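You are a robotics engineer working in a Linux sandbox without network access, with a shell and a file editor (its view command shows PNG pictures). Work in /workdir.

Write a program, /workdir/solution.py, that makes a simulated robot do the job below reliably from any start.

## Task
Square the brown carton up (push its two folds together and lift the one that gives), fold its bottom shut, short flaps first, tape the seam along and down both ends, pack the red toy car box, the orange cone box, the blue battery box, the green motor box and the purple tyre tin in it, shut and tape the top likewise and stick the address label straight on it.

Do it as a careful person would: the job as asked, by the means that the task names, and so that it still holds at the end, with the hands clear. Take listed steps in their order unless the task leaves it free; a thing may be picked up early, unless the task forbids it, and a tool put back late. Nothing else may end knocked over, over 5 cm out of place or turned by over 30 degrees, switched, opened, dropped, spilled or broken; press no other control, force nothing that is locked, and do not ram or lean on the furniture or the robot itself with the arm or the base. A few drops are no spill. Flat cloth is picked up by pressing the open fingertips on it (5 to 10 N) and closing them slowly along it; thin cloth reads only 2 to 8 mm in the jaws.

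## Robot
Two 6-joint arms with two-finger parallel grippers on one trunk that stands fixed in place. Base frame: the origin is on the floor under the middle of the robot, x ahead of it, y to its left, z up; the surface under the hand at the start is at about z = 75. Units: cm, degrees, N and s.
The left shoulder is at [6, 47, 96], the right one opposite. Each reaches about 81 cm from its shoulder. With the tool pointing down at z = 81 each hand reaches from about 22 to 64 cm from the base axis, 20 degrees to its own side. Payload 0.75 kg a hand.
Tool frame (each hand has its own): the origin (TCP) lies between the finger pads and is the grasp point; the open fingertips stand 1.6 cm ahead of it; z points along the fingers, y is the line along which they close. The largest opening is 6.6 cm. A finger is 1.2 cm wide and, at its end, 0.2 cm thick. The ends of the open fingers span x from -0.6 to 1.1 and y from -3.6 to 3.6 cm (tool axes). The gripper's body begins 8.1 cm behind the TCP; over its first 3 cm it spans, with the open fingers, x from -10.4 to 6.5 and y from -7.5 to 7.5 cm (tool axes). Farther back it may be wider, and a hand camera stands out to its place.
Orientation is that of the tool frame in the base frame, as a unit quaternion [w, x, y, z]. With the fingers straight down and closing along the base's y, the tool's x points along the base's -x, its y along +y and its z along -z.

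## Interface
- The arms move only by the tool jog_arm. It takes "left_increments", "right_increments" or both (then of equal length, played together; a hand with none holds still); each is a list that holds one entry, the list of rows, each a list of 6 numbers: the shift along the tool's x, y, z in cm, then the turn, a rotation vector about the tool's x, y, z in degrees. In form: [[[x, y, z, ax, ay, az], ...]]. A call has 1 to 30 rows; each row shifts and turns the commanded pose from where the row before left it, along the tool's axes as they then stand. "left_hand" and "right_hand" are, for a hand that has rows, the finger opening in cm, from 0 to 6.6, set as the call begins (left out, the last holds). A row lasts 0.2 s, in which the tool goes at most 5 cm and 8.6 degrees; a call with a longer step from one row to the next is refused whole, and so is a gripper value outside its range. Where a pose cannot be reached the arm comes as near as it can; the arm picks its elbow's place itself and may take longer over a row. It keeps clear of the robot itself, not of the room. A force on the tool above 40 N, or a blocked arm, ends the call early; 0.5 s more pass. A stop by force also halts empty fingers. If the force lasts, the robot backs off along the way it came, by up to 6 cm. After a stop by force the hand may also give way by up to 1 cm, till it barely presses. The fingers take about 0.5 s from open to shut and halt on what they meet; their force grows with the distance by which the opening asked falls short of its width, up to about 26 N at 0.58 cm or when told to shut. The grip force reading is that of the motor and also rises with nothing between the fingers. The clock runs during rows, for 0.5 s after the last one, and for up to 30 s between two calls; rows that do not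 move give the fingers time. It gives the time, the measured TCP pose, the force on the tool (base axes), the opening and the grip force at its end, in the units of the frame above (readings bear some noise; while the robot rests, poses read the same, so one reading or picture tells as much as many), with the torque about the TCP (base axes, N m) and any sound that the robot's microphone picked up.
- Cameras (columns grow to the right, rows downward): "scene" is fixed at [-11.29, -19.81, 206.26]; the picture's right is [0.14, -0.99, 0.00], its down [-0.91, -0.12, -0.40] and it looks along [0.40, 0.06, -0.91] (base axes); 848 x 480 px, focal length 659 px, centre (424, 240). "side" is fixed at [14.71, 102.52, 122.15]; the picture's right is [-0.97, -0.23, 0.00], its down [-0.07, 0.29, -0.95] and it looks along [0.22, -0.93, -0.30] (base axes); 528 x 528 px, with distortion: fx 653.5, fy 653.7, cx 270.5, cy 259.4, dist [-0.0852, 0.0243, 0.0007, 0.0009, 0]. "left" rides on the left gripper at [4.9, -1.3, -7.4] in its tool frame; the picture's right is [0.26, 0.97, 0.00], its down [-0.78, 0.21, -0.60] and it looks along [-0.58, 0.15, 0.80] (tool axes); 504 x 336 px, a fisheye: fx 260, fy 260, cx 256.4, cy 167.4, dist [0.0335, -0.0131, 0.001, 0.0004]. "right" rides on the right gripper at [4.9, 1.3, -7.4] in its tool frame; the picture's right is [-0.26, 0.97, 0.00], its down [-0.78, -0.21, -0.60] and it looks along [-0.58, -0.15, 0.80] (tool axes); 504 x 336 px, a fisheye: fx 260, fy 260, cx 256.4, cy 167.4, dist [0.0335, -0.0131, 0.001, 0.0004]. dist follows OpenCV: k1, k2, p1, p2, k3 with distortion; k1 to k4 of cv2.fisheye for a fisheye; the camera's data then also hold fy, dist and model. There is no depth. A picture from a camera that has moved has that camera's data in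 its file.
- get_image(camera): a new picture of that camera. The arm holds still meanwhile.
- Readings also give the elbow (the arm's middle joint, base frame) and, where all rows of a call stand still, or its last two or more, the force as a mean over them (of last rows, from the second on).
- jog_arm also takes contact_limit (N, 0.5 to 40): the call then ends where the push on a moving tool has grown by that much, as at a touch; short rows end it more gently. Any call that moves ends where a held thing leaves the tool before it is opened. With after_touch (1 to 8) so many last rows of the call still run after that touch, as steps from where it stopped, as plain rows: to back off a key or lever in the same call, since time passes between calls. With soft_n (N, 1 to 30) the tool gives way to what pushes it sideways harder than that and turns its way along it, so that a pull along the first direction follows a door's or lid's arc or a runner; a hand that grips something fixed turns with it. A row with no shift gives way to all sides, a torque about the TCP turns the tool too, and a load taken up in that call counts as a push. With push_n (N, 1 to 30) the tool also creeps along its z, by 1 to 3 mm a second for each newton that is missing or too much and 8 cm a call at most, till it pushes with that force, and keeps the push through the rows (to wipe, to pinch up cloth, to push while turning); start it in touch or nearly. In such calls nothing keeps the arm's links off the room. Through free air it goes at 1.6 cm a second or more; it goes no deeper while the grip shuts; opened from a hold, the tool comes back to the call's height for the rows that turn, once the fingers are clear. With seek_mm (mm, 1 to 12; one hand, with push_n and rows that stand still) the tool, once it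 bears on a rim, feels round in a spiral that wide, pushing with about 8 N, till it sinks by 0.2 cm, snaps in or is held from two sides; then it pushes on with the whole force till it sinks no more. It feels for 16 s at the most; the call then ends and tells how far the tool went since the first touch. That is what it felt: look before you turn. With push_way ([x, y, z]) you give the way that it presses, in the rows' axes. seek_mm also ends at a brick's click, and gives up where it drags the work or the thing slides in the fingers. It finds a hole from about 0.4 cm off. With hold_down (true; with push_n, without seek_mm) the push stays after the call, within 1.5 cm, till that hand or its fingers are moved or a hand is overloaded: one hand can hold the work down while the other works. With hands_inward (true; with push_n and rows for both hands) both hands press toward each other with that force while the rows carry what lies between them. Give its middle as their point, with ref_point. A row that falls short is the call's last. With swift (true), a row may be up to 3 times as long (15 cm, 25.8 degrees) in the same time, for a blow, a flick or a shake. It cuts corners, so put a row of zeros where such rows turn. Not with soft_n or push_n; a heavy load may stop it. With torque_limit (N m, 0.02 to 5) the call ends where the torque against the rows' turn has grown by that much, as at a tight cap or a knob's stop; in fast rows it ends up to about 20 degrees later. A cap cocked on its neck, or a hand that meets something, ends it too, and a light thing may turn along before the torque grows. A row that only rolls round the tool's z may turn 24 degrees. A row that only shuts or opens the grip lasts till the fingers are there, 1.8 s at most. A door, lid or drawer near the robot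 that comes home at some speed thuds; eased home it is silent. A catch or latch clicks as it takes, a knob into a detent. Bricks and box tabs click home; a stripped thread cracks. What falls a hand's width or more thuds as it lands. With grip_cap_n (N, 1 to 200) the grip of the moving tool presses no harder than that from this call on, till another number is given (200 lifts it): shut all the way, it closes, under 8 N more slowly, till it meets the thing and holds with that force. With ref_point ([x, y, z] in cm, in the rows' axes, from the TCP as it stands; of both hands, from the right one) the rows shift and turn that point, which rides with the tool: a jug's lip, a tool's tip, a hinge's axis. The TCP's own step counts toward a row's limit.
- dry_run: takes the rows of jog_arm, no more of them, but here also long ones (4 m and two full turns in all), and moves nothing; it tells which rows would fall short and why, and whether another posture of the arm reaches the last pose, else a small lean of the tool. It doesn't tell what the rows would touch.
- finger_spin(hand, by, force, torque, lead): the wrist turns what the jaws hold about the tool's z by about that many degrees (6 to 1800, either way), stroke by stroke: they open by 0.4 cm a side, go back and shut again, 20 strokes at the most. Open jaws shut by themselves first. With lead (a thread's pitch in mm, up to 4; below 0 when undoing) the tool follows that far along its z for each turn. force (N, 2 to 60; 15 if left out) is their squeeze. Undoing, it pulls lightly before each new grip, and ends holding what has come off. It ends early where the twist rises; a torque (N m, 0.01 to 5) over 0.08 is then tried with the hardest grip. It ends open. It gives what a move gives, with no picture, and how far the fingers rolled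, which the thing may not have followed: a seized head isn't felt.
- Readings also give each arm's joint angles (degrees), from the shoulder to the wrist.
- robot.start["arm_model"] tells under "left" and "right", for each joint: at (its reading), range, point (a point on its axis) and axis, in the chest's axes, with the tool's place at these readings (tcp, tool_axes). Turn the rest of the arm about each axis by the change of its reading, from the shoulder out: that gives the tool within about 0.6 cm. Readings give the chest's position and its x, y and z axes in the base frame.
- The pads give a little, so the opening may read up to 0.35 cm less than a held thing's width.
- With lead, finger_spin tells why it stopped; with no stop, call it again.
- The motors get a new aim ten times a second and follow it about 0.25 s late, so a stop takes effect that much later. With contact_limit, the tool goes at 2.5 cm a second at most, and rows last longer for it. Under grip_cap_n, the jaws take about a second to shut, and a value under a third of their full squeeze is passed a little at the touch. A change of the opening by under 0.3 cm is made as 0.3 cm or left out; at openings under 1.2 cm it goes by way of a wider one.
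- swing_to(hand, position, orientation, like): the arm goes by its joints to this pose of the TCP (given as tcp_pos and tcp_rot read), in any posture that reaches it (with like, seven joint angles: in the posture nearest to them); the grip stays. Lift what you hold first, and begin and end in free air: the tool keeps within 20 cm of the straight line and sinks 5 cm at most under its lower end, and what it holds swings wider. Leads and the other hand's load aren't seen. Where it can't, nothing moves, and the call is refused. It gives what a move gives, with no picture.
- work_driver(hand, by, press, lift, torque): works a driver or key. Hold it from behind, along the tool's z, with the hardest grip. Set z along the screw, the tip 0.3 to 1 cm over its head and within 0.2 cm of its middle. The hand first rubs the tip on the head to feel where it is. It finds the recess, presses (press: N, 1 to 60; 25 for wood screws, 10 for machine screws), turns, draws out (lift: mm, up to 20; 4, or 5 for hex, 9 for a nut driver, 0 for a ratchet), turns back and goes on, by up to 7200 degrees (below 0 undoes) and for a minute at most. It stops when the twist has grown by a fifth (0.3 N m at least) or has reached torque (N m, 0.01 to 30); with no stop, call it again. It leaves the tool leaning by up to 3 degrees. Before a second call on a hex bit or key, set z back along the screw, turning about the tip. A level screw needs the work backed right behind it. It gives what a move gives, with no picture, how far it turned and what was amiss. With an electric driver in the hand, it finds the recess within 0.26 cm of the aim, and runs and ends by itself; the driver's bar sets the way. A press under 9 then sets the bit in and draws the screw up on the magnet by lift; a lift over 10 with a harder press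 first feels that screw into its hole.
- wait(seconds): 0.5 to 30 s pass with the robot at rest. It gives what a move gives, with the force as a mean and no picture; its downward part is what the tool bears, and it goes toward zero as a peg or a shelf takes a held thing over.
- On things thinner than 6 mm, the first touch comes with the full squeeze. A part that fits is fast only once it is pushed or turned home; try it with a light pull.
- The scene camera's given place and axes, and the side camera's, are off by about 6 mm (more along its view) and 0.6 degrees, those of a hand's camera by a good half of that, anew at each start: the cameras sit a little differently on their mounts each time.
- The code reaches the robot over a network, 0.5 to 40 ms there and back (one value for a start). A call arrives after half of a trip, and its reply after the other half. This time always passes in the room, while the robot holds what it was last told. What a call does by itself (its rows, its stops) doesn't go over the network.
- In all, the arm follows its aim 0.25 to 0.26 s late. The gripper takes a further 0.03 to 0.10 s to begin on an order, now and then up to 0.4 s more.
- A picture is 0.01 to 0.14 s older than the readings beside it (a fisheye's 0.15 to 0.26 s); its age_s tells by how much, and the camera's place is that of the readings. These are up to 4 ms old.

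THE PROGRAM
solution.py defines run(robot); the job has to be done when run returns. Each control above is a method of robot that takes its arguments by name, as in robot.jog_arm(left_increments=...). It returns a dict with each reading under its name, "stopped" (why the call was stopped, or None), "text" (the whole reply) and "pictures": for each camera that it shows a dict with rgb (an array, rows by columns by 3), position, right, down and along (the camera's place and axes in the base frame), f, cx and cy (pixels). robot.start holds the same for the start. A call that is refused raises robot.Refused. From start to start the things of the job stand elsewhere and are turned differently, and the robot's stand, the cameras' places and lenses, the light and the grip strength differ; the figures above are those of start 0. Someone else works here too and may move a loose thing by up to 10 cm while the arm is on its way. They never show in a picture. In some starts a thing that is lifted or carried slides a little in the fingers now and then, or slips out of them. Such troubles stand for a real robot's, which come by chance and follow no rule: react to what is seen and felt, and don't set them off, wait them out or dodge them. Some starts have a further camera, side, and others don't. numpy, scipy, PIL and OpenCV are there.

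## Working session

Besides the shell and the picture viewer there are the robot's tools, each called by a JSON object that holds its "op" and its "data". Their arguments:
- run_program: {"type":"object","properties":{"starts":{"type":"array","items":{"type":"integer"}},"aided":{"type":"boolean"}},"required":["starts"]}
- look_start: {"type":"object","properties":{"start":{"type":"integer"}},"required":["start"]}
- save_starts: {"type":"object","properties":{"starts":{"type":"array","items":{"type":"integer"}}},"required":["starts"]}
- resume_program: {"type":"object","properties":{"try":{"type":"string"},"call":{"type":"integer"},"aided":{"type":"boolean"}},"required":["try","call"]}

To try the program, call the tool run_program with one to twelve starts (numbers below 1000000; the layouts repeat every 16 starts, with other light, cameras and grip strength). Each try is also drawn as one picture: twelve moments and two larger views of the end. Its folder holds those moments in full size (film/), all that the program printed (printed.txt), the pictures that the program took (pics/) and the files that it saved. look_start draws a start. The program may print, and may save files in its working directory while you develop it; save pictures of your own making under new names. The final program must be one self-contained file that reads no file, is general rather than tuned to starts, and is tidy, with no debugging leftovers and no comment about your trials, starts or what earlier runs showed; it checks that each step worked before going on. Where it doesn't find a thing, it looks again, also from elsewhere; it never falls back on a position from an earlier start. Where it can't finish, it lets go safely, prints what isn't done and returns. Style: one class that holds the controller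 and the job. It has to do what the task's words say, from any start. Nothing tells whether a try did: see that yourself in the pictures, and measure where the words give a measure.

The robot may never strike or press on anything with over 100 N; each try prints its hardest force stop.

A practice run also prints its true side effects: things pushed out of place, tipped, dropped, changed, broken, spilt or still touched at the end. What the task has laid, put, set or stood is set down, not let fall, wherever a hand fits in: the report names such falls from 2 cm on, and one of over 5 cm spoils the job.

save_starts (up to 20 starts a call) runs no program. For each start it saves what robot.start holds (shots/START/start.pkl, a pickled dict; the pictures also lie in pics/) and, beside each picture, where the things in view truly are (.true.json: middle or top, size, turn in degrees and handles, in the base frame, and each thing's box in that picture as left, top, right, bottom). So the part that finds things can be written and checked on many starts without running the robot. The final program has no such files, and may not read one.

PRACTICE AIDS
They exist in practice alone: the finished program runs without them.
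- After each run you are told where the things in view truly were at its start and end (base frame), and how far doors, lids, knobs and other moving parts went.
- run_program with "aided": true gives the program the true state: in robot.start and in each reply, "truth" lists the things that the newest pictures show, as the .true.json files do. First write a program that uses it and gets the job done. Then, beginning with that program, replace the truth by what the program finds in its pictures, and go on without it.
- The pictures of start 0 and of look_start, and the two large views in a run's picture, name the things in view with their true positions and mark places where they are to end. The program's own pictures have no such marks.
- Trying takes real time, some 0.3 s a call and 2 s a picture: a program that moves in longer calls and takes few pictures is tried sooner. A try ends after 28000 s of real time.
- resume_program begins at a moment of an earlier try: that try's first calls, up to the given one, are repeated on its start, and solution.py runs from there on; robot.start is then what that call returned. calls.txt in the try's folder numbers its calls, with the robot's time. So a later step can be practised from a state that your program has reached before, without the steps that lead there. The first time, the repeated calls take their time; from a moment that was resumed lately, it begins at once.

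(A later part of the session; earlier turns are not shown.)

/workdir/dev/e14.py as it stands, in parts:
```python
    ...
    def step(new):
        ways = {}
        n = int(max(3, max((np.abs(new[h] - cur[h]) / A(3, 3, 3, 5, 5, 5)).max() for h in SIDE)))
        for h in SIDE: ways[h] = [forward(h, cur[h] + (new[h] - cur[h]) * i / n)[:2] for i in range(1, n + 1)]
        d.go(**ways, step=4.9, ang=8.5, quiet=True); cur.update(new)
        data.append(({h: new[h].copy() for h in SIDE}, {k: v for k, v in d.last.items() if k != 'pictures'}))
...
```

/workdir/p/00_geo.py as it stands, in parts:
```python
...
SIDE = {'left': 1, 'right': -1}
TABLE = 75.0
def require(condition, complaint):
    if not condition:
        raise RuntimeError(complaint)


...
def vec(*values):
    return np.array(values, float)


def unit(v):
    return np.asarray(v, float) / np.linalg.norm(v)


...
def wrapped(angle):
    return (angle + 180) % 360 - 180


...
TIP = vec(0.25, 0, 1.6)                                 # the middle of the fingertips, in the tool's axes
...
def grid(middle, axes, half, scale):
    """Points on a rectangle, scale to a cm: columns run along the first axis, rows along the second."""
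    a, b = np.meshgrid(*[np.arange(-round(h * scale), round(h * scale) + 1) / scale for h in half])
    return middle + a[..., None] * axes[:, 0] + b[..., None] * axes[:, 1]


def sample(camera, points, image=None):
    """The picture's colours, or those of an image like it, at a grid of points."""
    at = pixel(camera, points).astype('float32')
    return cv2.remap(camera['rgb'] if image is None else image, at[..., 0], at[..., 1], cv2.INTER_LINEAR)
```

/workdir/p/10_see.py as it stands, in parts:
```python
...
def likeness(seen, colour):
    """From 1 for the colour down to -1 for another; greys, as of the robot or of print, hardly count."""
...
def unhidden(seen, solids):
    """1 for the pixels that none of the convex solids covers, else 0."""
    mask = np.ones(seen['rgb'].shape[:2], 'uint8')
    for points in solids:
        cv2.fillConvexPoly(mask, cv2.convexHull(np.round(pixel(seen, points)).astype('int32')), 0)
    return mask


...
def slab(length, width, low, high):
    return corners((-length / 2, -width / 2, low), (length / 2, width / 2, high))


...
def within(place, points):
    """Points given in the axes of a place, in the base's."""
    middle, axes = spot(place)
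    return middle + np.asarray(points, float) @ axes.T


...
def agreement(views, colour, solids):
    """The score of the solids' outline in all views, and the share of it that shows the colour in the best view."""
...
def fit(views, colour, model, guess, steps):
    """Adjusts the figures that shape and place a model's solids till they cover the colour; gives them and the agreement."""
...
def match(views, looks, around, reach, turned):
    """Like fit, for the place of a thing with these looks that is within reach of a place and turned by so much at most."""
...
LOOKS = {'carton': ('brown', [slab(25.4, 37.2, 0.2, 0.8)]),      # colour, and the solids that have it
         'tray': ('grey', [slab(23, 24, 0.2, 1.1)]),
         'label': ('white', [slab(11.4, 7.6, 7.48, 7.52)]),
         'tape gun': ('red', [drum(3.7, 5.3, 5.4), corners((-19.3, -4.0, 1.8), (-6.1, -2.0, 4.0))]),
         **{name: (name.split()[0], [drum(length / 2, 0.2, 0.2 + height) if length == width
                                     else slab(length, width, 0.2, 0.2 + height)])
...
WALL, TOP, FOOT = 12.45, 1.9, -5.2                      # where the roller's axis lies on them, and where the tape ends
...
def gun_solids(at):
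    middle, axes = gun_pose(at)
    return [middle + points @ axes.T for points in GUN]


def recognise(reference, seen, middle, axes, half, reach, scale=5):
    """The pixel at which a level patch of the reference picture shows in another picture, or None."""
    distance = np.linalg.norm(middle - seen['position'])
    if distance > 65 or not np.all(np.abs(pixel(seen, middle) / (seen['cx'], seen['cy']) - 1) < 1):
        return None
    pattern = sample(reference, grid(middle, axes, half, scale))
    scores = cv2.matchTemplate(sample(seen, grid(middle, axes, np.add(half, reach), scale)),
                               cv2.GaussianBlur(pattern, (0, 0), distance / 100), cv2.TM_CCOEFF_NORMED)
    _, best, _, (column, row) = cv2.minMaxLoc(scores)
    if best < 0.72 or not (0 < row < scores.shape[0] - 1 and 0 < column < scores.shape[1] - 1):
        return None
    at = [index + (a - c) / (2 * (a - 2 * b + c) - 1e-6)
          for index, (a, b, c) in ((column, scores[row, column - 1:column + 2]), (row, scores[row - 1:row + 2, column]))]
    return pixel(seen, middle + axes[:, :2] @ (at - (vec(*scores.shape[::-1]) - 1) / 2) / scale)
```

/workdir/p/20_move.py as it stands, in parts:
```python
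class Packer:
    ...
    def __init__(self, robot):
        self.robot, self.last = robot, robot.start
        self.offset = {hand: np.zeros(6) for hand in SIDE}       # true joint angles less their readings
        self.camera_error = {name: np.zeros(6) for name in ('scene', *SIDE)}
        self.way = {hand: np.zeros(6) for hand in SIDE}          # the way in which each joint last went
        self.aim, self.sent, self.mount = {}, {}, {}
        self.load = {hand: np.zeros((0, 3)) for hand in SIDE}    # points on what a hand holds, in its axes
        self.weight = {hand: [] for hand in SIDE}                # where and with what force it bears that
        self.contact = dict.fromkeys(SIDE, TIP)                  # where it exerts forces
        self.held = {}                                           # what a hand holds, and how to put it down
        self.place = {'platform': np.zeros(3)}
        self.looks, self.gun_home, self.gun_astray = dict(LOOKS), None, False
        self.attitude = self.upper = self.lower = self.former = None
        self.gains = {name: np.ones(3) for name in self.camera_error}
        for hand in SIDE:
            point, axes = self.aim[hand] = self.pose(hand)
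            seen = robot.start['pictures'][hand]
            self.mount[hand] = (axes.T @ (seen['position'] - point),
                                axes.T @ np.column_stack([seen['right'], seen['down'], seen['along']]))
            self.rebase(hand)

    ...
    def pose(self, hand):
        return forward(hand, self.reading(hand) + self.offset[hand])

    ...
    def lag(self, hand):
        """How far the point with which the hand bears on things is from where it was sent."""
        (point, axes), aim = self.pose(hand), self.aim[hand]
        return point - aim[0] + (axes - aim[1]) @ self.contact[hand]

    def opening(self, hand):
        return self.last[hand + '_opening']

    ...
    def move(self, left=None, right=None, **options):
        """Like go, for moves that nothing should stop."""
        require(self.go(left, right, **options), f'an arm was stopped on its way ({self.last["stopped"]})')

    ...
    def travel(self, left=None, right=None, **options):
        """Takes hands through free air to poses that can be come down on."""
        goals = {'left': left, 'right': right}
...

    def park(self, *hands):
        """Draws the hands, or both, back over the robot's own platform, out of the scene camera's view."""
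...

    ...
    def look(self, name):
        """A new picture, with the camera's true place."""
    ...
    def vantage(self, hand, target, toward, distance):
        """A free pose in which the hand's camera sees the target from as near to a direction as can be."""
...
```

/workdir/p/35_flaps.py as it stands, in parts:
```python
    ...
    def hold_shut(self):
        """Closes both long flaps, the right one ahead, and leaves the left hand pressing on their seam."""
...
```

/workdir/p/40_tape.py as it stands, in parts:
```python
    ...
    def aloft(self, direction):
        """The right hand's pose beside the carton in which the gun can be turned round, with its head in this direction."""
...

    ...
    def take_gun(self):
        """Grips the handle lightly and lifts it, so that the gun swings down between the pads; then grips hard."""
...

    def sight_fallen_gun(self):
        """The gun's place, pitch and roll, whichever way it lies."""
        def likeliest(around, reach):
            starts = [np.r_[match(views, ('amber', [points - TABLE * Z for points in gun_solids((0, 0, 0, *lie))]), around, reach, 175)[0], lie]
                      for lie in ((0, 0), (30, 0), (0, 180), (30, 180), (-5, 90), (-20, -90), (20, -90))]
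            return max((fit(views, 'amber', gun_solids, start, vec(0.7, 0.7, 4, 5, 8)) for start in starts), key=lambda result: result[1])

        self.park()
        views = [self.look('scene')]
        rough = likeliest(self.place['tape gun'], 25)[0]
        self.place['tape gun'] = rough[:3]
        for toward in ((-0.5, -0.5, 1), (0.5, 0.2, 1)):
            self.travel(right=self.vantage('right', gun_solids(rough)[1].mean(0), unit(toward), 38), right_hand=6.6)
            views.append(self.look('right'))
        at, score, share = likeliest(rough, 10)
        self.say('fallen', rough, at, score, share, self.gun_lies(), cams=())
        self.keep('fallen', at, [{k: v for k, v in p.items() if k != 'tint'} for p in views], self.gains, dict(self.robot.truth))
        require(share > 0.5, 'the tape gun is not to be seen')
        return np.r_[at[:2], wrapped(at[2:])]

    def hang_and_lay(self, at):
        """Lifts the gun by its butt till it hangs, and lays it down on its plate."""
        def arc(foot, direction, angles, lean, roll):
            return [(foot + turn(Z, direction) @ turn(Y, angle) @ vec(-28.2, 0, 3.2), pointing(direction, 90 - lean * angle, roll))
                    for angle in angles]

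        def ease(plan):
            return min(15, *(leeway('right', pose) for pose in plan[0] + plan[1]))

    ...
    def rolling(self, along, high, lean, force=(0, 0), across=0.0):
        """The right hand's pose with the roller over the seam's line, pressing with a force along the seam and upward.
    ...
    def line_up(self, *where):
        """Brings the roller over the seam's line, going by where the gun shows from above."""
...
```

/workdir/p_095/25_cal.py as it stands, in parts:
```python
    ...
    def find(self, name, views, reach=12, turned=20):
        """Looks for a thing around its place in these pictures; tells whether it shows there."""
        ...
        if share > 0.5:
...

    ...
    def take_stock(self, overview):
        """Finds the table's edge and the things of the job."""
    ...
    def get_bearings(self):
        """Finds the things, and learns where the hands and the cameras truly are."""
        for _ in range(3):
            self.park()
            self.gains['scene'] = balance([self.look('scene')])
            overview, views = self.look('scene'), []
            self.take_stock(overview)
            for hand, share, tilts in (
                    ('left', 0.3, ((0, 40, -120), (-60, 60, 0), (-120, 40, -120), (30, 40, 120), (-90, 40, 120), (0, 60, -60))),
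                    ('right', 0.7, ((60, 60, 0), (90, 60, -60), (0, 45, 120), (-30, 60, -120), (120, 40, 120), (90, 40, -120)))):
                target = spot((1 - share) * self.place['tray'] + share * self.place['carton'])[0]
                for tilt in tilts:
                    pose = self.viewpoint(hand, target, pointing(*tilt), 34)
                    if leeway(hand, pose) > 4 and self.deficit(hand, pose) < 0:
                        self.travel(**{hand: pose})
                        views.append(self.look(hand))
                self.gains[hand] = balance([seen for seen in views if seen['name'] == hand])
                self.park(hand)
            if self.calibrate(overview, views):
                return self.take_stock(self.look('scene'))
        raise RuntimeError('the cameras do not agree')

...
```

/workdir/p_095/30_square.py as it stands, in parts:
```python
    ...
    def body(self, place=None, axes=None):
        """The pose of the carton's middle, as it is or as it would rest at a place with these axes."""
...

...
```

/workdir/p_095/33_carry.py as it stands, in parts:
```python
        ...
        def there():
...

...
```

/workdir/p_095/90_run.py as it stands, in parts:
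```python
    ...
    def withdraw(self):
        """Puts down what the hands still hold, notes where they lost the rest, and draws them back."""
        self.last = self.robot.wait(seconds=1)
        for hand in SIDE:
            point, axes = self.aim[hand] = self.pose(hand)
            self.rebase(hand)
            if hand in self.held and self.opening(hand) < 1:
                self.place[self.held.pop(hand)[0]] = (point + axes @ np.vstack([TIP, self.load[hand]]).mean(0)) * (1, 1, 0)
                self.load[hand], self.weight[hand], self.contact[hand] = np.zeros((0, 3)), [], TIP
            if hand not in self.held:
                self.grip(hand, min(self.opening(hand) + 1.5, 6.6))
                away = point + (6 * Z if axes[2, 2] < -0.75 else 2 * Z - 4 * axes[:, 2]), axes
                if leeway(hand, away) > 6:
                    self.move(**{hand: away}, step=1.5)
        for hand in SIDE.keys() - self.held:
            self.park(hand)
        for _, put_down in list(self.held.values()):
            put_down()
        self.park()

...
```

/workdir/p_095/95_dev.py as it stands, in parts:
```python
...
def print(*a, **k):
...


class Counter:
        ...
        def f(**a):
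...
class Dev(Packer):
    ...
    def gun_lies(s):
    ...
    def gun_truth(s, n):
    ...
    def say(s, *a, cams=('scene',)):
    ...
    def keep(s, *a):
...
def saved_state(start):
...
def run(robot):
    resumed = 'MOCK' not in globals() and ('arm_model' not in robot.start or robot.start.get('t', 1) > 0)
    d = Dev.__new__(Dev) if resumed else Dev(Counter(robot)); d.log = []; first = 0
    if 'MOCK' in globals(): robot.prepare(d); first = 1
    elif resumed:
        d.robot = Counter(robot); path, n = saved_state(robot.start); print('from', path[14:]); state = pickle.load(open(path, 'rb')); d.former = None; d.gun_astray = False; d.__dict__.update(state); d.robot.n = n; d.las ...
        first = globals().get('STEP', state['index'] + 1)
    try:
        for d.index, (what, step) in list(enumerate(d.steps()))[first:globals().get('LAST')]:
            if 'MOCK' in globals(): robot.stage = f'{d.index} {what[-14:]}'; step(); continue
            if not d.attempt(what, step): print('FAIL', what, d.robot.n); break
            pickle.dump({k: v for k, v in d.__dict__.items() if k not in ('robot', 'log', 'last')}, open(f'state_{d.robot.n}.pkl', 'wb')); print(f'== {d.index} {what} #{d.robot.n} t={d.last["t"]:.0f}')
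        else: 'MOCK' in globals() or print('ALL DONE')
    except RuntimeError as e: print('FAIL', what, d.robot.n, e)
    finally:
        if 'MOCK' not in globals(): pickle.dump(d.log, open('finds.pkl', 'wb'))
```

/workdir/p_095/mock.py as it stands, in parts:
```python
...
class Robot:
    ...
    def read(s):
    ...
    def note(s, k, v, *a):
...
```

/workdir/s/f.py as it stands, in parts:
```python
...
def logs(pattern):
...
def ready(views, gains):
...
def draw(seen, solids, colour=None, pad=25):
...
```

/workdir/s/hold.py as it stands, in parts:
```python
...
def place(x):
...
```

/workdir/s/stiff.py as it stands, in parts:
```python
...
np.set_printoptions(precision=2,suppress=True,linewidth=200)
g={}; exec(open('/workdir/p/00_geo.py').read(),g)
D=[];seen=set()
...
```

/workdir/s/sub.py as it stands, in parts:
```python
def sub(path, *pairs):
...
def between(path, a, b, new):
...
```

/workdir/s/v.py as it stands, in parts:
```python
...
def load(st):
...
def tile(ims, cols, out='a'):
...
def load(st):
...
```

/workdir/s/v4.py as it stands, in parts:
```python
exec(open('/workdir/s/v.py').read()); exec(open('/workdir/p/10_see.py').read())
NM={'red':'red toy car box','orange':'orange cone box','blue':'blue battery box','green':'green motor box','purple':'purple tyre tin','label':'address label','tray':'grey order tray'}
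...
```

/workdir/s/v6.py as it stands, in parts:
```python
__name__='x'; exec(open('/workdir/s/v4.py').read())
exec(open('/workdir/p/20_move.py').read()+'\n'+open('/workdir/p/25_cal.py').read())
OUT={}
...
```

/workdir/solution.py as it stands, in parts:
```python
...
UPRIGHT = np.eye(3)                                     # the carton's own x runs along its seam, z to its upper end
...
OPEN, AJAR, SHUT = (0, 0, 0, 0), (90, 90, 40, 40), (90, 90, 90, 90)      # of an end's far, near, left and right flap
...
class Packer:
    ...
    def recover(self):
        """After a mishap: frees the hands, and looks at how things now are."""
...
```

```bash
cd /workdir && cat > /tmp/e.py <<'E'
exec(open('s/sub.py').read())
between('40_tape.py', "    def sight_fallen_gun", "    def hang_and_lay", '''    def gun_view(self, name):
        """A picture in which neither the other things of the job count, nor what is grey or was amber all along."""
        seen = self.look(name)
        others = [within(self.place[thing], np.vstack(self.looks[thing][1])) for thing in self.place.keys() & LOOKS.keys() - {'tape gun'}]
        seen['clear'] *= unhidden(seen, others) * (seen['tint'][1] > 0.17) * (self.no_amber if name == 'scene' else True)
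        return seen

    def sight_fallen_gun(self):
        """The gun's place, pitch and roll, wherever and whichever way it lies."""
        self.park()
        views = [self.gun_view('scene')]
        for target in ((30, -50), (35, -20), (40, -72), (58, -45), None):
            if (rough := lie_of_gun(views, vec(42, -40, 0), (28, 45))) is not None:
                break
            require(target, 'the tape gun is not to be seen')
            self.travel(right=self.vantage('right', vec(*target, TABLE), Z, 42), right_hand=6.6)
            views = [self.gun_view('right')]
        self.place['tape gun'] = rough[:3]
        for toward in ((-0.5, -0.5, 1), (0.5, 0.2, 1)):
            self.travel(right=self.vantage('right', gun_solids(rough)[1].mean(0), unit(toward), 38), right_hand=6.6)
            views.append(self.gun_view('right'))
        at = lie_of_gun(views, rough, 10)
        self.say('fallen', rough, at, self.gun_lies(), cams=())
        self.keep('fallen', rough if at is None else at, [{k: v for k, v in p.items() if k != 'tint'} for p in views], self.gains, dict(self.robot.truth))
        require(at is not None, 'the tape gun does not show clearly')
        return np.r_[at[:2], wrapped(at[2:])]

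''')
sub('10_see.py', ("def recognise(", '''def lie_of_gun(views, around, reach):
    """The place, pitch and roll of the gun that lies within reach of a place, or None if its red handle does not show there."""
    starts = [np.r_[match(views, ('amber', [points - TABLE * Z for points in gun_solids((0, 0, 0, *lie))]), around, reach, 175)[0], lie]
              for lie in ((0, 0), (30, 0), (0, 180), (30, 180), (-5, 90), (-20, -90), (20, -90))]
    at = max((fit(views, 'amber', gun_solids, start, vec(0.7, 0.7, 4, 5, 8)) for start in starts), key=lambda result: result[1])[0]
    return at if agreement(views, 'red', gun_solids(at)[1:2])[1] > 0.45 else None


def recognise('''))
sub('25_cal.py', ("            self.take_stock(overview)\n", '''            self.take_stock(overview)
            amber = cv2.dilate((likeness(overview, 'amber') > 0).astype('uint8'), np.ones((7, 7)))
            self.no_amber = amber * unhidden(overview, [within(self.place['tape gun'], slab(44, 14, 0, 6))]) == 0
'''))
sub('00_geo.py', ("self.attitude = self.upper = self.lower = self.former = None", "self.attitude = self.upper = self.lower = self.former = self.no_amber = None"))
sub('95_dev.py', ("d.gun_astray = False; ", "d.gun_astray = False; d.no_amber = True; "))
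sub('90_run.py', ("""                self.place[self.held.pop(hand)[0]] = (point + axes @ np.vstack([TIP, self.load[hand]]).mean(0)) * (1, 1, 0)
""", """                self.place[self.held.pop(hand)[0]] = (point + axes @ np.vstack([TIP, self.load[hand]]).mean(0)) * (1, 1, 0)
"""))
E
python /tmp/e.py; cat > /tmp/a.py <<'E'
exec(open('/workdir/s/f.py').read())
ims=[]
for r,e in [x for p in ('091*','092*','093*','094*','095*','099*') for x in logs(p) if x[1][0]=='fallen'][:-3]:
    views=ready(e[2],e[3])
    for v in views: v['clear']=v['clear']*(v['tint'][1]>0.17)
    if r.startswith('099'): views=views[:1]; views[0]['clear']*=unhidden(views[0],[within((38,-11,-15),slab(24,17,0,18))])
    t=time.time(); ro=lie_of_gun(views[:1],vec(42,-40,0),(28,45)); at=lie_of_gun(views,ro,10) if ro is not None else None
    print(r, e[1], ro, at, at is not None and [round(agreement([v],'red',gun_solids(at)[1:2])[1],2) for v in views], round(time.time()-t))
    if at is not None: ims.append(cv2.resize(draw(views[-1],gun_solids(at)),None,fx=.65,fy=.65,interpolation=cv2.INTER_AREA))
tile(ims,6)
E
python /tmp/a.py
```

```text
092_start7 [ 36.7 -34.7 -91.9  18.  211.4] [  36.2  -33.9  -90.3   25.2 -151.4] [  36.7  -34.7  -91.8   18.3 -147.7] [np.float32(0.79), np.float32(0.85), np.float32(0.91)] 6
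093_start7 [ 36.7 -34.7 -91.7  18.2 212.3] [ 36.2 -33.8 -90.2  25.3 207.8] [ 36.7 -34.6 -91.8  18.2 212.3] [np.float32(0.78), np.float32(0.86), np.float32(0.91)] 6
093_start7 [ 50.7 -41.1  -9.6   0.    0. ] [ 50.5 -40.   -6.   -5.2   3. ] [ 50.7 -41.1  -9.5   0.1  -0.2] [np.float32(0.88), np.float32(0.93), np.float32(0.83)] 6
093_start7 [ 35.2 -30.1 149.4 -23.5 -88. ] [ 33.4 -32.3 153.7 -20.3 -56.4] [ 35.2 -30.1 149.2 -23.6 -88. ] [np.float32(0.91), np.float32(0.92), np.float32(0.95)] 6
093_start7 [ 40.  -25.1 132.4 -23.6 -88.8] [ 39.9 -24.9 131.7 -22.  -86.9] [ 40.  -25.  132.2 -23.5 -88.6] [np.float32(0.88), np.float32(0.93), np.float32(0.95)] 6
093_start7 [ 46.4 -21.5 114.3 -23.5 -89.9] [ 46.8 -21.9 114.3 -26.5 -93.2] [ 46.4 -21.5 114.5 -23.6 -89.9] [np.float32(0.89), np.float32(0.95), np.float32(0.96)] 5
093_start7 [ 53.6 -21.   91.5 -23.5 -88. ] [ 53.2 -21.6  99.3 -24.7 220.1] [ 53.6 -21.   91.3 -23.6 -87.8] [np.float32(0.94), np.float32(0.97), np.float32(0.96)] 5
094_start7 [ 36.7 -34.7 -91.7  18.2 211.7] [ 36.2 -33.9 -90.3  25.1 208.1] [  36.7  -34.6  -91.7   18.3 -147.9] [np.float32(0.77), np.float32(0.85), np.float32(0.91)] 6
094_start7 [ 51.2 -41.2  -9.6   0.1  -0.1] [ 51.1 -40.6  -7.1  -3.7   2. ] [ 51.2 -41.2  -9.4   0.2  -0.2] [np.float32(0.88), np.float32(0.93), np.float32(0.85)] 6
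094_start7 [ 26.5 -26.7  96.5  -4.6 179. ] [ 25.8 -26.7  97.7  -1.6 173.7] [ 26.1 -26.9  97.3  -5.3 174.3] [np.float32(0.92), np.float32(0.95), np.float32(0.9)] 6
094_start7 [ 26.2 -27.1  96.6  -4.7 179.3] [ 25.2 -27.   98.1  -1.8 170.8] [ 26.1 -27.3  97.3  -5.8 179.3] [np.float32(0.92), np.float32(0.94), np.float32(0.91)] 5
094_start7 [ 51.6 -41.   -9.1   0.1  -0.3] [ 51.8 -41.   -8.6  -0.5   2.3] [ 51.7 -41.   -9.2   0.1  -0.3] [np.float32(0.88), np.float32(0.94), np.float32(0.86)] 5
094_start7 [ 53.2 -41.1  -9.2   0.    0. ] [ 53.  -40.   -5.4  -5.6   0.8] [ 53.2 -41.   -9.1  -0.   -0.1] [np.float32(0.88), np.float32(0.93), np.float32(0.88)] 5
095_start0 [ 48.2 -50.8  -8.6   0.1  -0.6] [ 48.  -50.7  -8.7   0.4   0.8] [ 48.2 -50.8  -8.6  -0.1  -0.5] [np.float32(0.92), np.float32(0.89), np.float32(0.88)] 5
095_start0 [ 48.1 -50.8  -8.4  -0.3  -0.6] [ 47.8 -50.7  -8.6   0.6   1.4] [ 48.1 -50.8  -8.5  -0.1  -0.6] [np.float32(0.93), np.float32(0.9), np.float32(0.88)] 6
095_start0 [ 48.1 -52.  -10.2  -0.2  -0.6] [ 47.9 -51.9 -10.3   0.1   0.4] [ 48.1 -51.9 -10.2  -0.2  -0.5] [np.float32(0.92), np.float32(0.9), np.float32(0.88)] 6
095_start0 [ 48.7 -50.9  -8.7  -0.1  -0.5] [ 48.5 -50.8  -8.8   0.6   0.4] [ 48.7 -50.9  -8.6  -0.1  -0.6] [np.float32(0.92), np.float32(0.89), np.float32(0.88)] 6
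095_start8 [ 49.7 -47.9 -30.    0.    0. ] [ 49.9 -47.9 -30.1   0.   -0.9] [ 49.7 -48.  -30.1   0.    0. ] [np.float32(0.89), np.float32(0.94), np.float32(0.9)] 6
095_start8 [ 42.1 -40.8 -12.5  -0.   -0.1] [ 42.3 -40.7 -12.6  -0.4   2. ] [ 42.1 -40.8 -12.5  -0.    0. ] [np.float32(0.96), np.float32(0.94), np.float32(0.89)] 5
095_start8 [ 41.9 -40.9 -12.3  -0.   -0. ] [ 42.1 -40.9 -12.4  -0.1   0.3] [ 41.9 -40.8 -12.3  -0.   -0. ] [np.float32(0.95), np.float32(0.95), np.float32(0.89)] 6
095_start8 [ 41.9 -40.8 -12.3   0.   -0. ] [ 42.1 -40.8 -12.4  -0.6   0.5] [ 41.9 -40.8 -12.2  -0.   -0. ] [np.float32(0.96), np.float32(0.94), np.float32(0.88)] 6
099_start8 [  43.1  -16.   371.3 -106.8 -112.9] [ 29.8 -59.2 124.9  -3.7 178.8] [ 29.8 -59.2 125.   -3.8 178.3] [np.float32(0.92)] 2Traceback (most recent call last):
  File "/tmp/e.py", line 43, in <module>
    sub('00_geo.py', ("self.attitude = self.upper = self.lower = self.former = None", "self.attitude = self.upper = self.lower = self.former = self.no_amber = None"))
    ~~~^^^^^^^^^^^^^^^^^^^^^^^^^^^^^^^^^^^^^^^^^^^^^^^^^^^^^^^^^^^^^^^^^^^^^^^^^^^^^^^^^^^^^^^^^^^^^^^^^^^^^^^^^^^^^^^^^^^^^^^^^^^^^^^^^^^^^^^^^^^^^^^^^^^^^^^^^^^^^^^
  File "<string>", line 4, in sub
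AssertionError: ('00_geo.py', 'self.attitude = self.upper = self.lower = self.former = None', 0)
```

View /workdir/v/a.png

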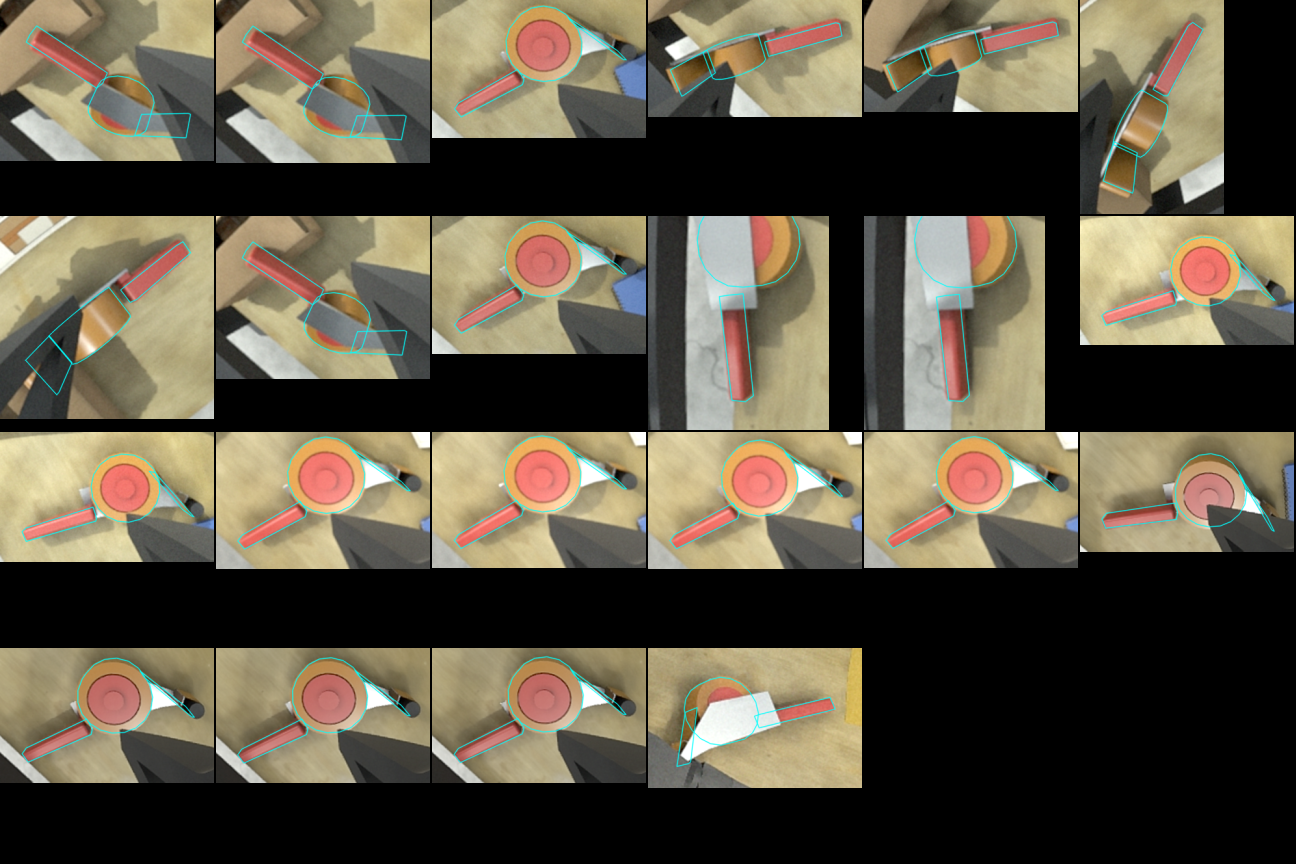

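```bash
cd /workdir && cat > /tmp/e.py <<'E'
exec(open('s/sub.py').read())
sub('20_move.py', ("self.attitude = self.upper = self.lower = self.former = None", "self.attitude = self.upper = self.lower = self.former = self.no_amber = None"))
sub('95_dev.py', ("d.gun_astray = False; ", "d.gun_astray = False; d.no_amber = True; "),
    ("path, n = saved_state(robot.start); ", "path, n = globals().get('STATE') or saved_state(robot.start); "),
    ("        first = globals().get('STEP', state['index'] + 1)\n", "        first = globals().get('STEP', state['index'] + 1)\n        if 'PATCH' in globals(): PATCH(d)\n"))
E
python /tmp/e.py; p/b; python p/mock.py 0 3 8 12 2>&1 | grep -i "ing its bottom\|taping\|error\|fail\|cannot"; cat >> solution.py <<'E'
STATE = '/workdir/runs/095_start8/state_148.pkl', 219
def PATCH(s):
    s.gun_home = s.place['tape gun']; s.gun_astray = True; s.note(UPRIGHT, SHUT, OPEN); s.recover()
E
```

```text
4 ing its bottom lim=((18.1,r,1,1438),3) arms=((0.3,1346),12) room=((-1.6,r,1211,tabl),3) speed=((-10.8,l,1163),0)
12 taping its top lim=((12.8,l,1,1169),0) arms=((0.4,1346),0) room=((-1.6,r,1211,tabl),3) speed=((-11.1,r,1438),3)
```

{"op": "resume_program", "data": {"try": "099_start8", "call": 219, "aided": true}}

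```text
start 8: the program ran to its end; ended at 1385 s after 561 calls; force stops 0; side effects: none; picture: runs/100_start8/film.png
truly, at the start (base frame, cm): brown carton middle [37.6, -4.0, 75.2], turned -58.0 degrees; red toy car box middle [27.7, 29.3, 77.2], turned -90.0 degrees; brown carton inside top [33.8, -6.3, 82.8], turned -58.0 degrees; orange cone box middle [35.1, 29.7, 77.0], turned -90.0 degrees; blue battery box middle [42.0, 26.5, 77.2], turned -90.0 degrees; green motor box middle [36.1, 18.5, 76.9], turned -90.0 degrees; purple tyre tin middle [28.1, 18.1, 77.2], turned -90.0 degrees; address label middle [56.8, 17.8, 82.5], turned -97.0 degrees; brown carton left wall middle [35.7, -1.0, 75.8], turned to 2.0 degrees (shut 90.0, open 0.0); brown carton left bottom flap middle [28.5, -5.4, 75.8], turned to 0.0 degrees (shut 90.0, open 0.0); brown carton front bottom flap middle [30.0, -8.6, 75.2], turned to 0.0 degrees (shut 90.0, open 0.0); brown carton left top flap middle [43.0, 3.5, 75.8], turned to 0.0 degrees (shut 90.0, open 0.0); brown carton front top flap middle [45.1, 0.7, 75.2], turned to 0.0 degrees (shut 90.0, open 0.0); grey order tray middle [34.5, 24.5, 75.6], turned -90.0 degrees; brown carton back wall middle [45.4, -16.7, 76.1], turned to 178.0 degrees (shut 90.0, open 0.0); brown carton back bottom flap middle [37.9, -21.4, 76.1], turned to 0.0 degrees (shut 90.0, open 0.0)
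truly, at the end (base frame, cm): brown carton middle [39.8, -3.7, 87.6], turned 165.0 degrees; red toy car box middle [27.7, 29.3, 77.2], turned -90.0 degrees; brown carton inside top [37.8, -11.1, 92.1], turned 165.0 degrees; orange cone box middle [35.1, 29.7, 77.0], turned -90.0 degrees; blue battery box middle [42.0, 26.5, 77.2], turned -90.0 degrees; green motor box middle [36.1, 18.5, 76.9], turned -90.0 degrees; purple tyre tin middle [28.1, 18.1, 77.2], turned -90.0 degrees; address label middle [56.8, 17.8, 82.5], turned -97.0 degrees; brown carton right wall middle [26.8, -8.2, 87.6], turned to 88.2 degrees (shut 90.0, open 0.0); brown carton right bottom flap middle [30.5, -9.3, 92.3], turned to 90.0 degrees (shut 90.0, open 0.0); brown carton right top flap middle [26.8, -8.2, 79.2], turned to -0.0 degrees (shut 90.0, open 0.0); brown carton back bottom flap middle [36.4, -14.7, 92.8], turned to 88.7 degrees (shut 90.0, open 0.0); brown carton back wall middle [35.5, -18.4, 87.6], turned to 91.8 degrees (shut 90.0, open 0.0); brown carton front bottom flap middle [38.8, -7.4, 92.7], turned to 90.3 degrees (shut 90.0, open 0.0); brown carton back top flap middle [35.5, -18.4, 78.8], turned to 0.8 degrees (shut 90.0, open 0.0); brown carton left bottom flap middle [44.8, -12.8, 92.3], turned to 90.0 degrees (shut 90.0, open 0.0)
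truly, parts that move: brown carton left wall turns from 90 (shut) to 0 (open) degrees: 2 at the start, 2 to 89 on the way, 88.2 at the end; brown carton left bottom flap turns from 90 (shut) to 0 (open) degrees: 0 at the start, 0 to 90.1 on the way, 90 at the end; brown carton front bottom flap turns from 90 (shut) to 0 (open) degrees: 0 at the start, 0 to 90.4 on the way, 90.3 at the end; brown carton left top flap turns from 90 (shut) to 0 (open) degrees: 0 at the start, 0 to 0 on the way, 0 at the end; brown carton front top flap turns from 90 (shut) to 0 (open) degrees: 0 at the start, -1.6 to 2.8 on the way, 0.4 at the end; brown carton back wall turns from 90 (shut) to 0 (open) degrees: 178 at the start, 91 to 178 on the way, 91.8 at the end; brown carton back bottom flap turns from 90 (shut) to 0 (open) degrees: 0 at the start, 0 to 90.4 on the way, 88.7 at the end; brown carton back top flap turns from 90 (shut) to 0 (open) degrees: 1.6 at the start, -1.8 to 3.1 on the way, 0.8 at the end
from 095_start8/state_148.pkl
While taping its bottom: some of the tape is missing
While taping its bottom: some of the tape is missing
While taping its bottom: some of the tape is missing
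While taping its bottom: some of the tape is missing
While taping its bottom: some of the tape is missing
FAIL taping its bottom 780
```

```bash
cd /workdir && cat > s/l <<'E'
#!/bin/bash
# l RUN FROM TO [WIDTH]: log lines, short
sed -n "${2:-1},${3:-999}p" /workdir/runs/$1*/log.txt | sed -E 's/ (bb|fb|lb|rb|lt|rt|bt|ft)=90//g; s/ [lr]w=(8[7-9]|9[0-2])//g; s/  +/ /g; s/\[ /[/g; s/ \]/]/g; s/-0\. /0 /g; s/ t90//; s/, /,/g; s/ l\[[-0. 123]*\]//; s/ r\[[-0. 123]*\]//; s/stopped in row//' | cut -c1-${4:-170}
E
s/l 100_start8 1 70
```

```text
from 095_start8/state_148.pkl
 #236 fallen [27.2 -66.5 160. -0.6 3.] [26.9 -66.5 160.7 -0.1 0.1] G[31.1,-66.4,77.9] 161.0 t0 h[[40.5,-67.8,77.9]] r[0.2 0.3 0.4] 
 #239 butt 2.2 r[-0.2 0 -0.4] C[39.7,-3.6,87.6] 165.0 
 #242 hanging 2.2 C[39.7,-3.6,87.6] 165.0 
 #244 turned 2.2 C[39.7,-3.6,87.6] 165.0 
 #257 fallen [41.4 -42.2 -12.6 -0.6 0.8] [41.2 -42.3 -12.5 0 -0.] G[37.0,-42.4,77.9] -12.0 t0 h[[27.5,-42.1,77.9]] 
 #264 found carton [38. -11.1 -15.1] 0.1 C[39.7,-3.6,87.6] 165.0 ft=1
 #264 square [38. -11.2 -15. 88.6] 1478.3662 0.9791799 
 #265 tape -0.0 0.02 
 #268 confirm 0.08 0.36035156 
 #269 closed l[-0.1 0.2 -0.4] r[-0.1 0 -0.4] C[39.8,-3.3,87.6] 165.0 bt=-2 
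 #272 held l[-0.2 0.1 -0.8] C[39.8,-3.4,87.6] 165.0 
 #277 found tape gun [41.4 -42.4 -12.5] 0.2 
 #283 lifted 2.2 l[-0.2 0.1 -0.7] C[39.8,-3.4,87.6] 165.0 roller[24. -34.6 -9.7] lean [51.8 1.8] swing 38.7 off[0.3 0 0.3]
 #287 found carton [38.2 -11.1 -14.7] 0.2 C[39.8,-3.4,87.6] 165.0
 #290 sighted [-0.7 0.] 0.9038993 l[-0.2 0.1 -0.7] C[39.8,-3.4,87.6] 165.0 roller[-15.2 0.3 3.4] lean [58.7 4.3] swing 39.4 off[0.6 -1. -0.]
 #297 pressed 1.06 l[-0.2 0.1 -0.7] C[39.8,-3.5,87.6] 165.0 roller[-13.2 -1.2 -3.7] lean [51.8 0.4] swing 35.3 off[0.4 -4.5 -1.5]
 #300 rolled [1.6 2. 2.3 2.5 2.6] 1.15 24.9 l[-0.2 0.1 -0.7] r[0.1 -0.2 0.4] C[39.8,-3.6,87.6] 165.0 roller[-13.3 -1.3 -8.7] lean [50.4 0.2] swing 35.1 off[0.5 -5. -1.7]
 #306 found carton [38.2 -11.1 -15.1] 0.0 C[39.8,-3.6,87.6] 165.0
 #310 sighted [-6.8 0.7] 0.92498845 l[-0.2 0.1 -0.7] C[39.8,-3.6,87.6] 165.0 fb=89 roller[5.3 0.6 5.1] lean [7.4 3.7] swing 38.6 off[0.5 -3.1 0.4]
 #316 felt -0.66 l[-0.2 0.1 -0.7] r[0.1 0.4 0.6] C[39.8,-3.6,87.6] 165.0 ft=2 roller[5.7 1.2 2.1] lean [8.4 2.3] swing 36.4 off[1.2 -2.7 0.2]
 #319 sighted [-6.5 1.1] 0.9510003 l[-0.2 0.1 -0.7] r[0.2 0. 0.4] C[39.8,-3.6,87.6] 165.0 ft=1 roller[6. 1.1 3.6] lean [9.1 2.4] swing 37.1 off[1.2 -2.6 0.4]
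 #326 pressed 0.38 l[-0.2 0.1 -0.7] C[39.7,-3.6,87.6] 165.0 roller[7.7 1.9 2.] lean [8.4 2.3] swing 36.8 off[1.6 -2.3 0.9]
 #330 rolled [0.1 0.1 0.2 0.2 0.2 0.3] -0.15 25.7 l[-0.2 0.1 -0.7] C[39.7,-3.7,87.6] 165.0 bt=2 roller[2.7 1.7 2.] lean [5.8 2.2] swing 37.2 off[1.4 -1.4 1.1]
 #337 pressed -0.04 l[0.1 0.1 -0.8] C[39.7,-3.7,87.6] 165.0 roller[2.5 1.8 2.] lean [5.8 2.1] swing 36.9 off[1.3 -1.2 1.]
 #344 rolled [0.3 0.3 0.3 0.3 0.2 0.2 0.2 0.2 0.9] 0.17 20.0 l[0.1 0.1 -0.7] r[-0.8 -0.5 -0.7] C[39.7,-3.7,87.6] 165.0 roller[-12.4 0.4 1.3] lean [8.4 -0.4] swing 35.6 of
 #350 sighted [-0.7 1.9] 0.72353673 l[-0.3 0. -0.7] C[39.7,-3.7,87.6] 165.0 bt=2 roller[7.5 1.4 3.4] lean [13.6 0.9] swing 35.8 off[1.2 -1. 0.8]
 #357 pressed -1.52 l[-0.4 0 -0.8] r[-0.5 0.2 0.2] C[39.7,-3.7,87.6] 165.0 roller[12.2 -1.1 -5.7] lean [8.2 -2.] swing 32.5 off[-0.6 5.6 -1.2]
 #360 rolled [4.7 5.2 5.5 5.5 5.5] -1.33 26.3 l[-0.4 0 -0.8] r[-0.5 0.2 0.1] C[39.7,-3.7,87.6] 165.0 roller[12.2 -1.2 -0.6] lean [12.4 -2.3] swing 32.5 off[-0.7 5.7 -1.1]
 #368 laid C[39.7,-3.7,87.6] 165.0 roller[22.3 -33.2 -14.5] lean [87.4 2.6] swing -0.3 off[-19.4 -3.2 -2.3]
 #377 found carton [37.9 -11.2 -15.3] 0.3 C[39.7,-3.7,87.6] 165.0 bt=2
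 #377 square [38. -11.2 -14.8 88.8] 1369.1979 0.9810157 
 #378 tape 0.01 0.73 
While taping its bottom: some of the tape is missing
 #394 fallen [42.7 -41.2 -12.5 -0.5 1.7] [42.6 -41.3 -12.5 0. 0.] G[38.4,-41.4,77.9] -12.0 t0 h[[28.9,-41.2,77.9]] 
 #401 found carton [37.9 -11.2 -15.2] 0.1 C[39.7,-3.7,87.6] 165.0 bt=2
 #401 square [38. -11.2 -14.9 88.6] 1236.4261 0.7990019 l[0.1 -0.4 0.3] 
 #404 confirm 0.12 -0.017211914 
 #405 closed l[-0.1 0.1 -0.4] r[-0.5 0. -0.5] C[39.8,-3.3,87.6] 165.0 bt=-2 
 #408 held l[-0.2 0.1 -0.7] C[39.8,-3.4,87.6] 165.0 
 #413 found tape gun [42.7 -41.4 -12.4] 0.1 
 #419 lifted 2.23 l[-0.2 0. -0.7] C[39.8,-3.4,87.6] 165.0 roller[25. -33.2 -9.4] lean [51.9 1.1] swing 38.6 off[0.2 -0.1 0.]
 #423 found carton [38.2 -11.1 -14.7] 0.2 C[39.8,-3.4,87.6] 165.0
 #426 sighted [-0.1 -0.7] 0.95833904 l[-0.2 0. -0.7] C[39.8,-3.4,87.6] 165.0 roller[-15.6 -1.2 3.] lean [57. 1.5] swing 36.4 off[-0.1 -1.4 -1.]
 #433 pressed 0.97 l[-0.2 0. -0.7] r[0.4 -0.3 0.4] C[39.8,-3.6,87.6] 165.0 roller[-13.4 -3.5 -3.2] lean [51.4 -8.2] swing 26.8 off[-0.6 -4.2 -3.7]
 #436 rolled [1.5 1.9 2.3 2.7 3.] 1.05 27.1 l[-0.2 0. -0.7] C[39.8,-3.6,87.6] 165.0 roller[-13.5 -4.1 -8.9] lean [48.7 -10.3] swing 24.5 off[-0.6 -5.2 -4.5]
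 #442 found carton [38.2 -11.1 -15.] 0.0 C[39.8,-3.6,87.6] 165.0
 #446 sighted [-7.1 0.5] 0.9176779 l[-0.2 0. -0.7] C[39.8,-3.6,87.6] 165.0 ft=1 roller[5.4 0.6 5.1] lean [7.7 2.5] swing 36.7 off[0.4 -3.1 0.]
 #453 felt -0.53 l[-0.2 0. -0.7] r[0. 0.5 0.8] C[39.8,-3.6,87.6] 165.0 ft=1 roller[5.3 1.5 2.] lean [7.4 1.3] swing 35.1 off[1.2 -3. 0.3]
 #456 sighted [-6.2 1.4] 0.9516256 l[-0.2 0. -0.7] C[39.8,-3.6,87.6] 165.0 roller[5.6 1.4 3.1] lean [8.4 2.1] swing 37.2 off[1.6 -2.7 0.9]
 #463 pressed 0.05 l[-0.2 0. -0.7] r[-0.3 0.4 0.] C[39.7,-3.9,87.6] 165.0 bt=2 roller[7.9 1.6 1.9] lean [9. 0.5] swing 34.9 off[1.2 -2.1 0.7]
 #467 rolled [0.1 0.1 0.1 0.2 0.2 0.2] -0.06 25.9 l[-0.2 0. -0.7] C[39.7,-3.9,87.6] 165.0 bt=3 ft=-2 roller[2.8 1.2 1.9] lean [5.6 0.8] swing 35.3 off[1. -1.3 0.9]
 #474 pressed 0.33 l[0. 0.1 -0.7] C[39.7,-3.7,87.6] 165.0 roller[2.6 1.1 1.9] lean [5.3 -0.5] swing 34.0 off[0.8 -1.3 0.5]
 #481 rolled [0.2 0.2 0.2 0.2 0.3 0.2 0.1 0.1 0.9] 0.23 19.9 l[0 0.1 -0.8] r[-0.8 -0.3 -0.8] C[39.7,-3.7,87.6] 165.0 roller[-12.7 -0.1 1.1] lean [7.8 -2.4] swing 33.2 off
 #487 sighted [-6.7 1.1] 0.85266656 l[-0.4 0 -0.8] C[39.7,-3.7,87.6] 165.0 roller[7.4 0.5 3.2] lean [13.1 -1.8] swing 33.2 off[0.8 -1.1 0.3]
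 #494 pressed -1.84 l[-0.4 0 -0.8] C[39.7,-3.7,87.6] 165.0 roller[12.3 0.9 -5.7] lean [7.9 -3.4] swing 31.4 off[0.4 5.2 0.7]
 #497 rolled [4.5 5.1 5.4 5.5 5.5] -1.52 28.5 l[-0.4 0 -0.7] C[39.7,-3.7,87.6] 165.0 roller[12.3 0.8 -0.7] lean [12.1 -3.7] swing 31.4 off[0.5 5.5 0.7]
 #505 laid C[39.7,-3.7,87.6] 165.0 roller[22.2 -33.1 -14.5] lean [88.1 1.9] swing -0.5 off[-19.6 -3.1 -2.7]
 #514 found carton [38. -11.2 -15.] 0.2 C[39.7,-3.7,87.6] 165.0
 #514 square [38. -11.2 -14.8 88.8] 1356.7891 0.9828986 
 #515 tape 0.68 0.71 
 #519 tape 0.48 0.51 
 #522 tape -0.0 1.01 r[0.1 0.4 0.2] 
While taping its bottom: some of the tape is missing
 #538 fallen [42.8 -41. -13.6 -0.7 2.4] [42.8 -41.2 -13.3 0 -0.] G[38.5,-41.2,77.9] -13.0 t0 h[[29.0,-40.8,77.9]] 
 #545 found carton [38. -11.2 -15.3] 0.1 C[39.7,-3.7,87.6] 165.0
 #545 square [38. -11.2 -14.7 88.1] 1360.5144 0.9833314 l[0.3 0 0.4] 
 #546 tape 0.68 0.71 l[0.3 0 0.4] 
 #550 tape 0.48 0.52 
 #553 tape -0.0 1.05 
```

```bash
cd /workdir && cat > x/thr.py <<'E'
LOUD = 1
def exp(s):
    s.hold_shut(); s.take_gun()
    n = s.robot.n; v = s.look('right'); s.log.append(('say', 'aloft', {k: w for k, w in v.items() if k != 'tint'}, {h: s.pose(h) for h in SIDE}, s.gains, {}))
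    s.travel(right=s.aloft(130)); s.find('carton', [s.look('scene')], 4)
    s.travel(right=s.rolling(-WALL - 3, TOP + 4, 62, across=-8)); s.line_up(-WALL - 3, TOP + 2, 62)
    s.move(right=s.rolling(-WALL - 3, -1.8, 62), step=1)
    L = s.body()[1]
    for over in (-1, -0.5, 0, 0.5, 1, 1.5, 2, 2.5, 3, 3.5):
        s.move(right=[s.rolling(-WALL - 3, -1.8, 62), s.rolling(-WALL - 2, -1.8, 62)], step=1); t0 = s.last['right_torque'][1]; f0 = s.last['right_force'] @ L[:, 0]
        s.move(right=[s.rolling(-WALL + over, -1.8, 62)] * 3, step=0.5, touching=['right']); n = s.robot.n; s.look('scene')
        line = f"  over {over} lag {s.lag('right') @ L} ty {t0} {s.last['right_torque'][1]} f {f0:.1f} {s.last['right_force'] @ L[:, 0]:.1f} op {s.opening('right')} {s.gun_truth(n)}"
        s.move(right=[s.rolling(-WALL - 3, -1.8, 62), s.rolling(-WALL - 3, -1.8, 62, across=-9)], step=1.5)
        v = s.look('scene'); axes = L @ np.column_stack([np.cross(Y, -X), Y, -X]); c = sample(v, grid(s.at(-11.5, 0, -2.5), axes, (3.5, 6.5), 2)).astype(float)
        r = np.log((c[..., 0] + 2) / (c[..., 2] + 2)); print(line); print('      ', np.round(10 * (r[14:17].mean(0) - np.median(r[21:]))).astype(int))
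        s.log.append(('say', str(over), {k: w for k, w in v.items() if k != 'tint'}, {}, s.gains, {}))
Dev.steps = lambda s: [('exp', lambda: exp(s))]
Dev.attempt = lambda s, what, step: step() or True
STEP = 0
E
V=0 p/x thr
```

```text
(no output)
```

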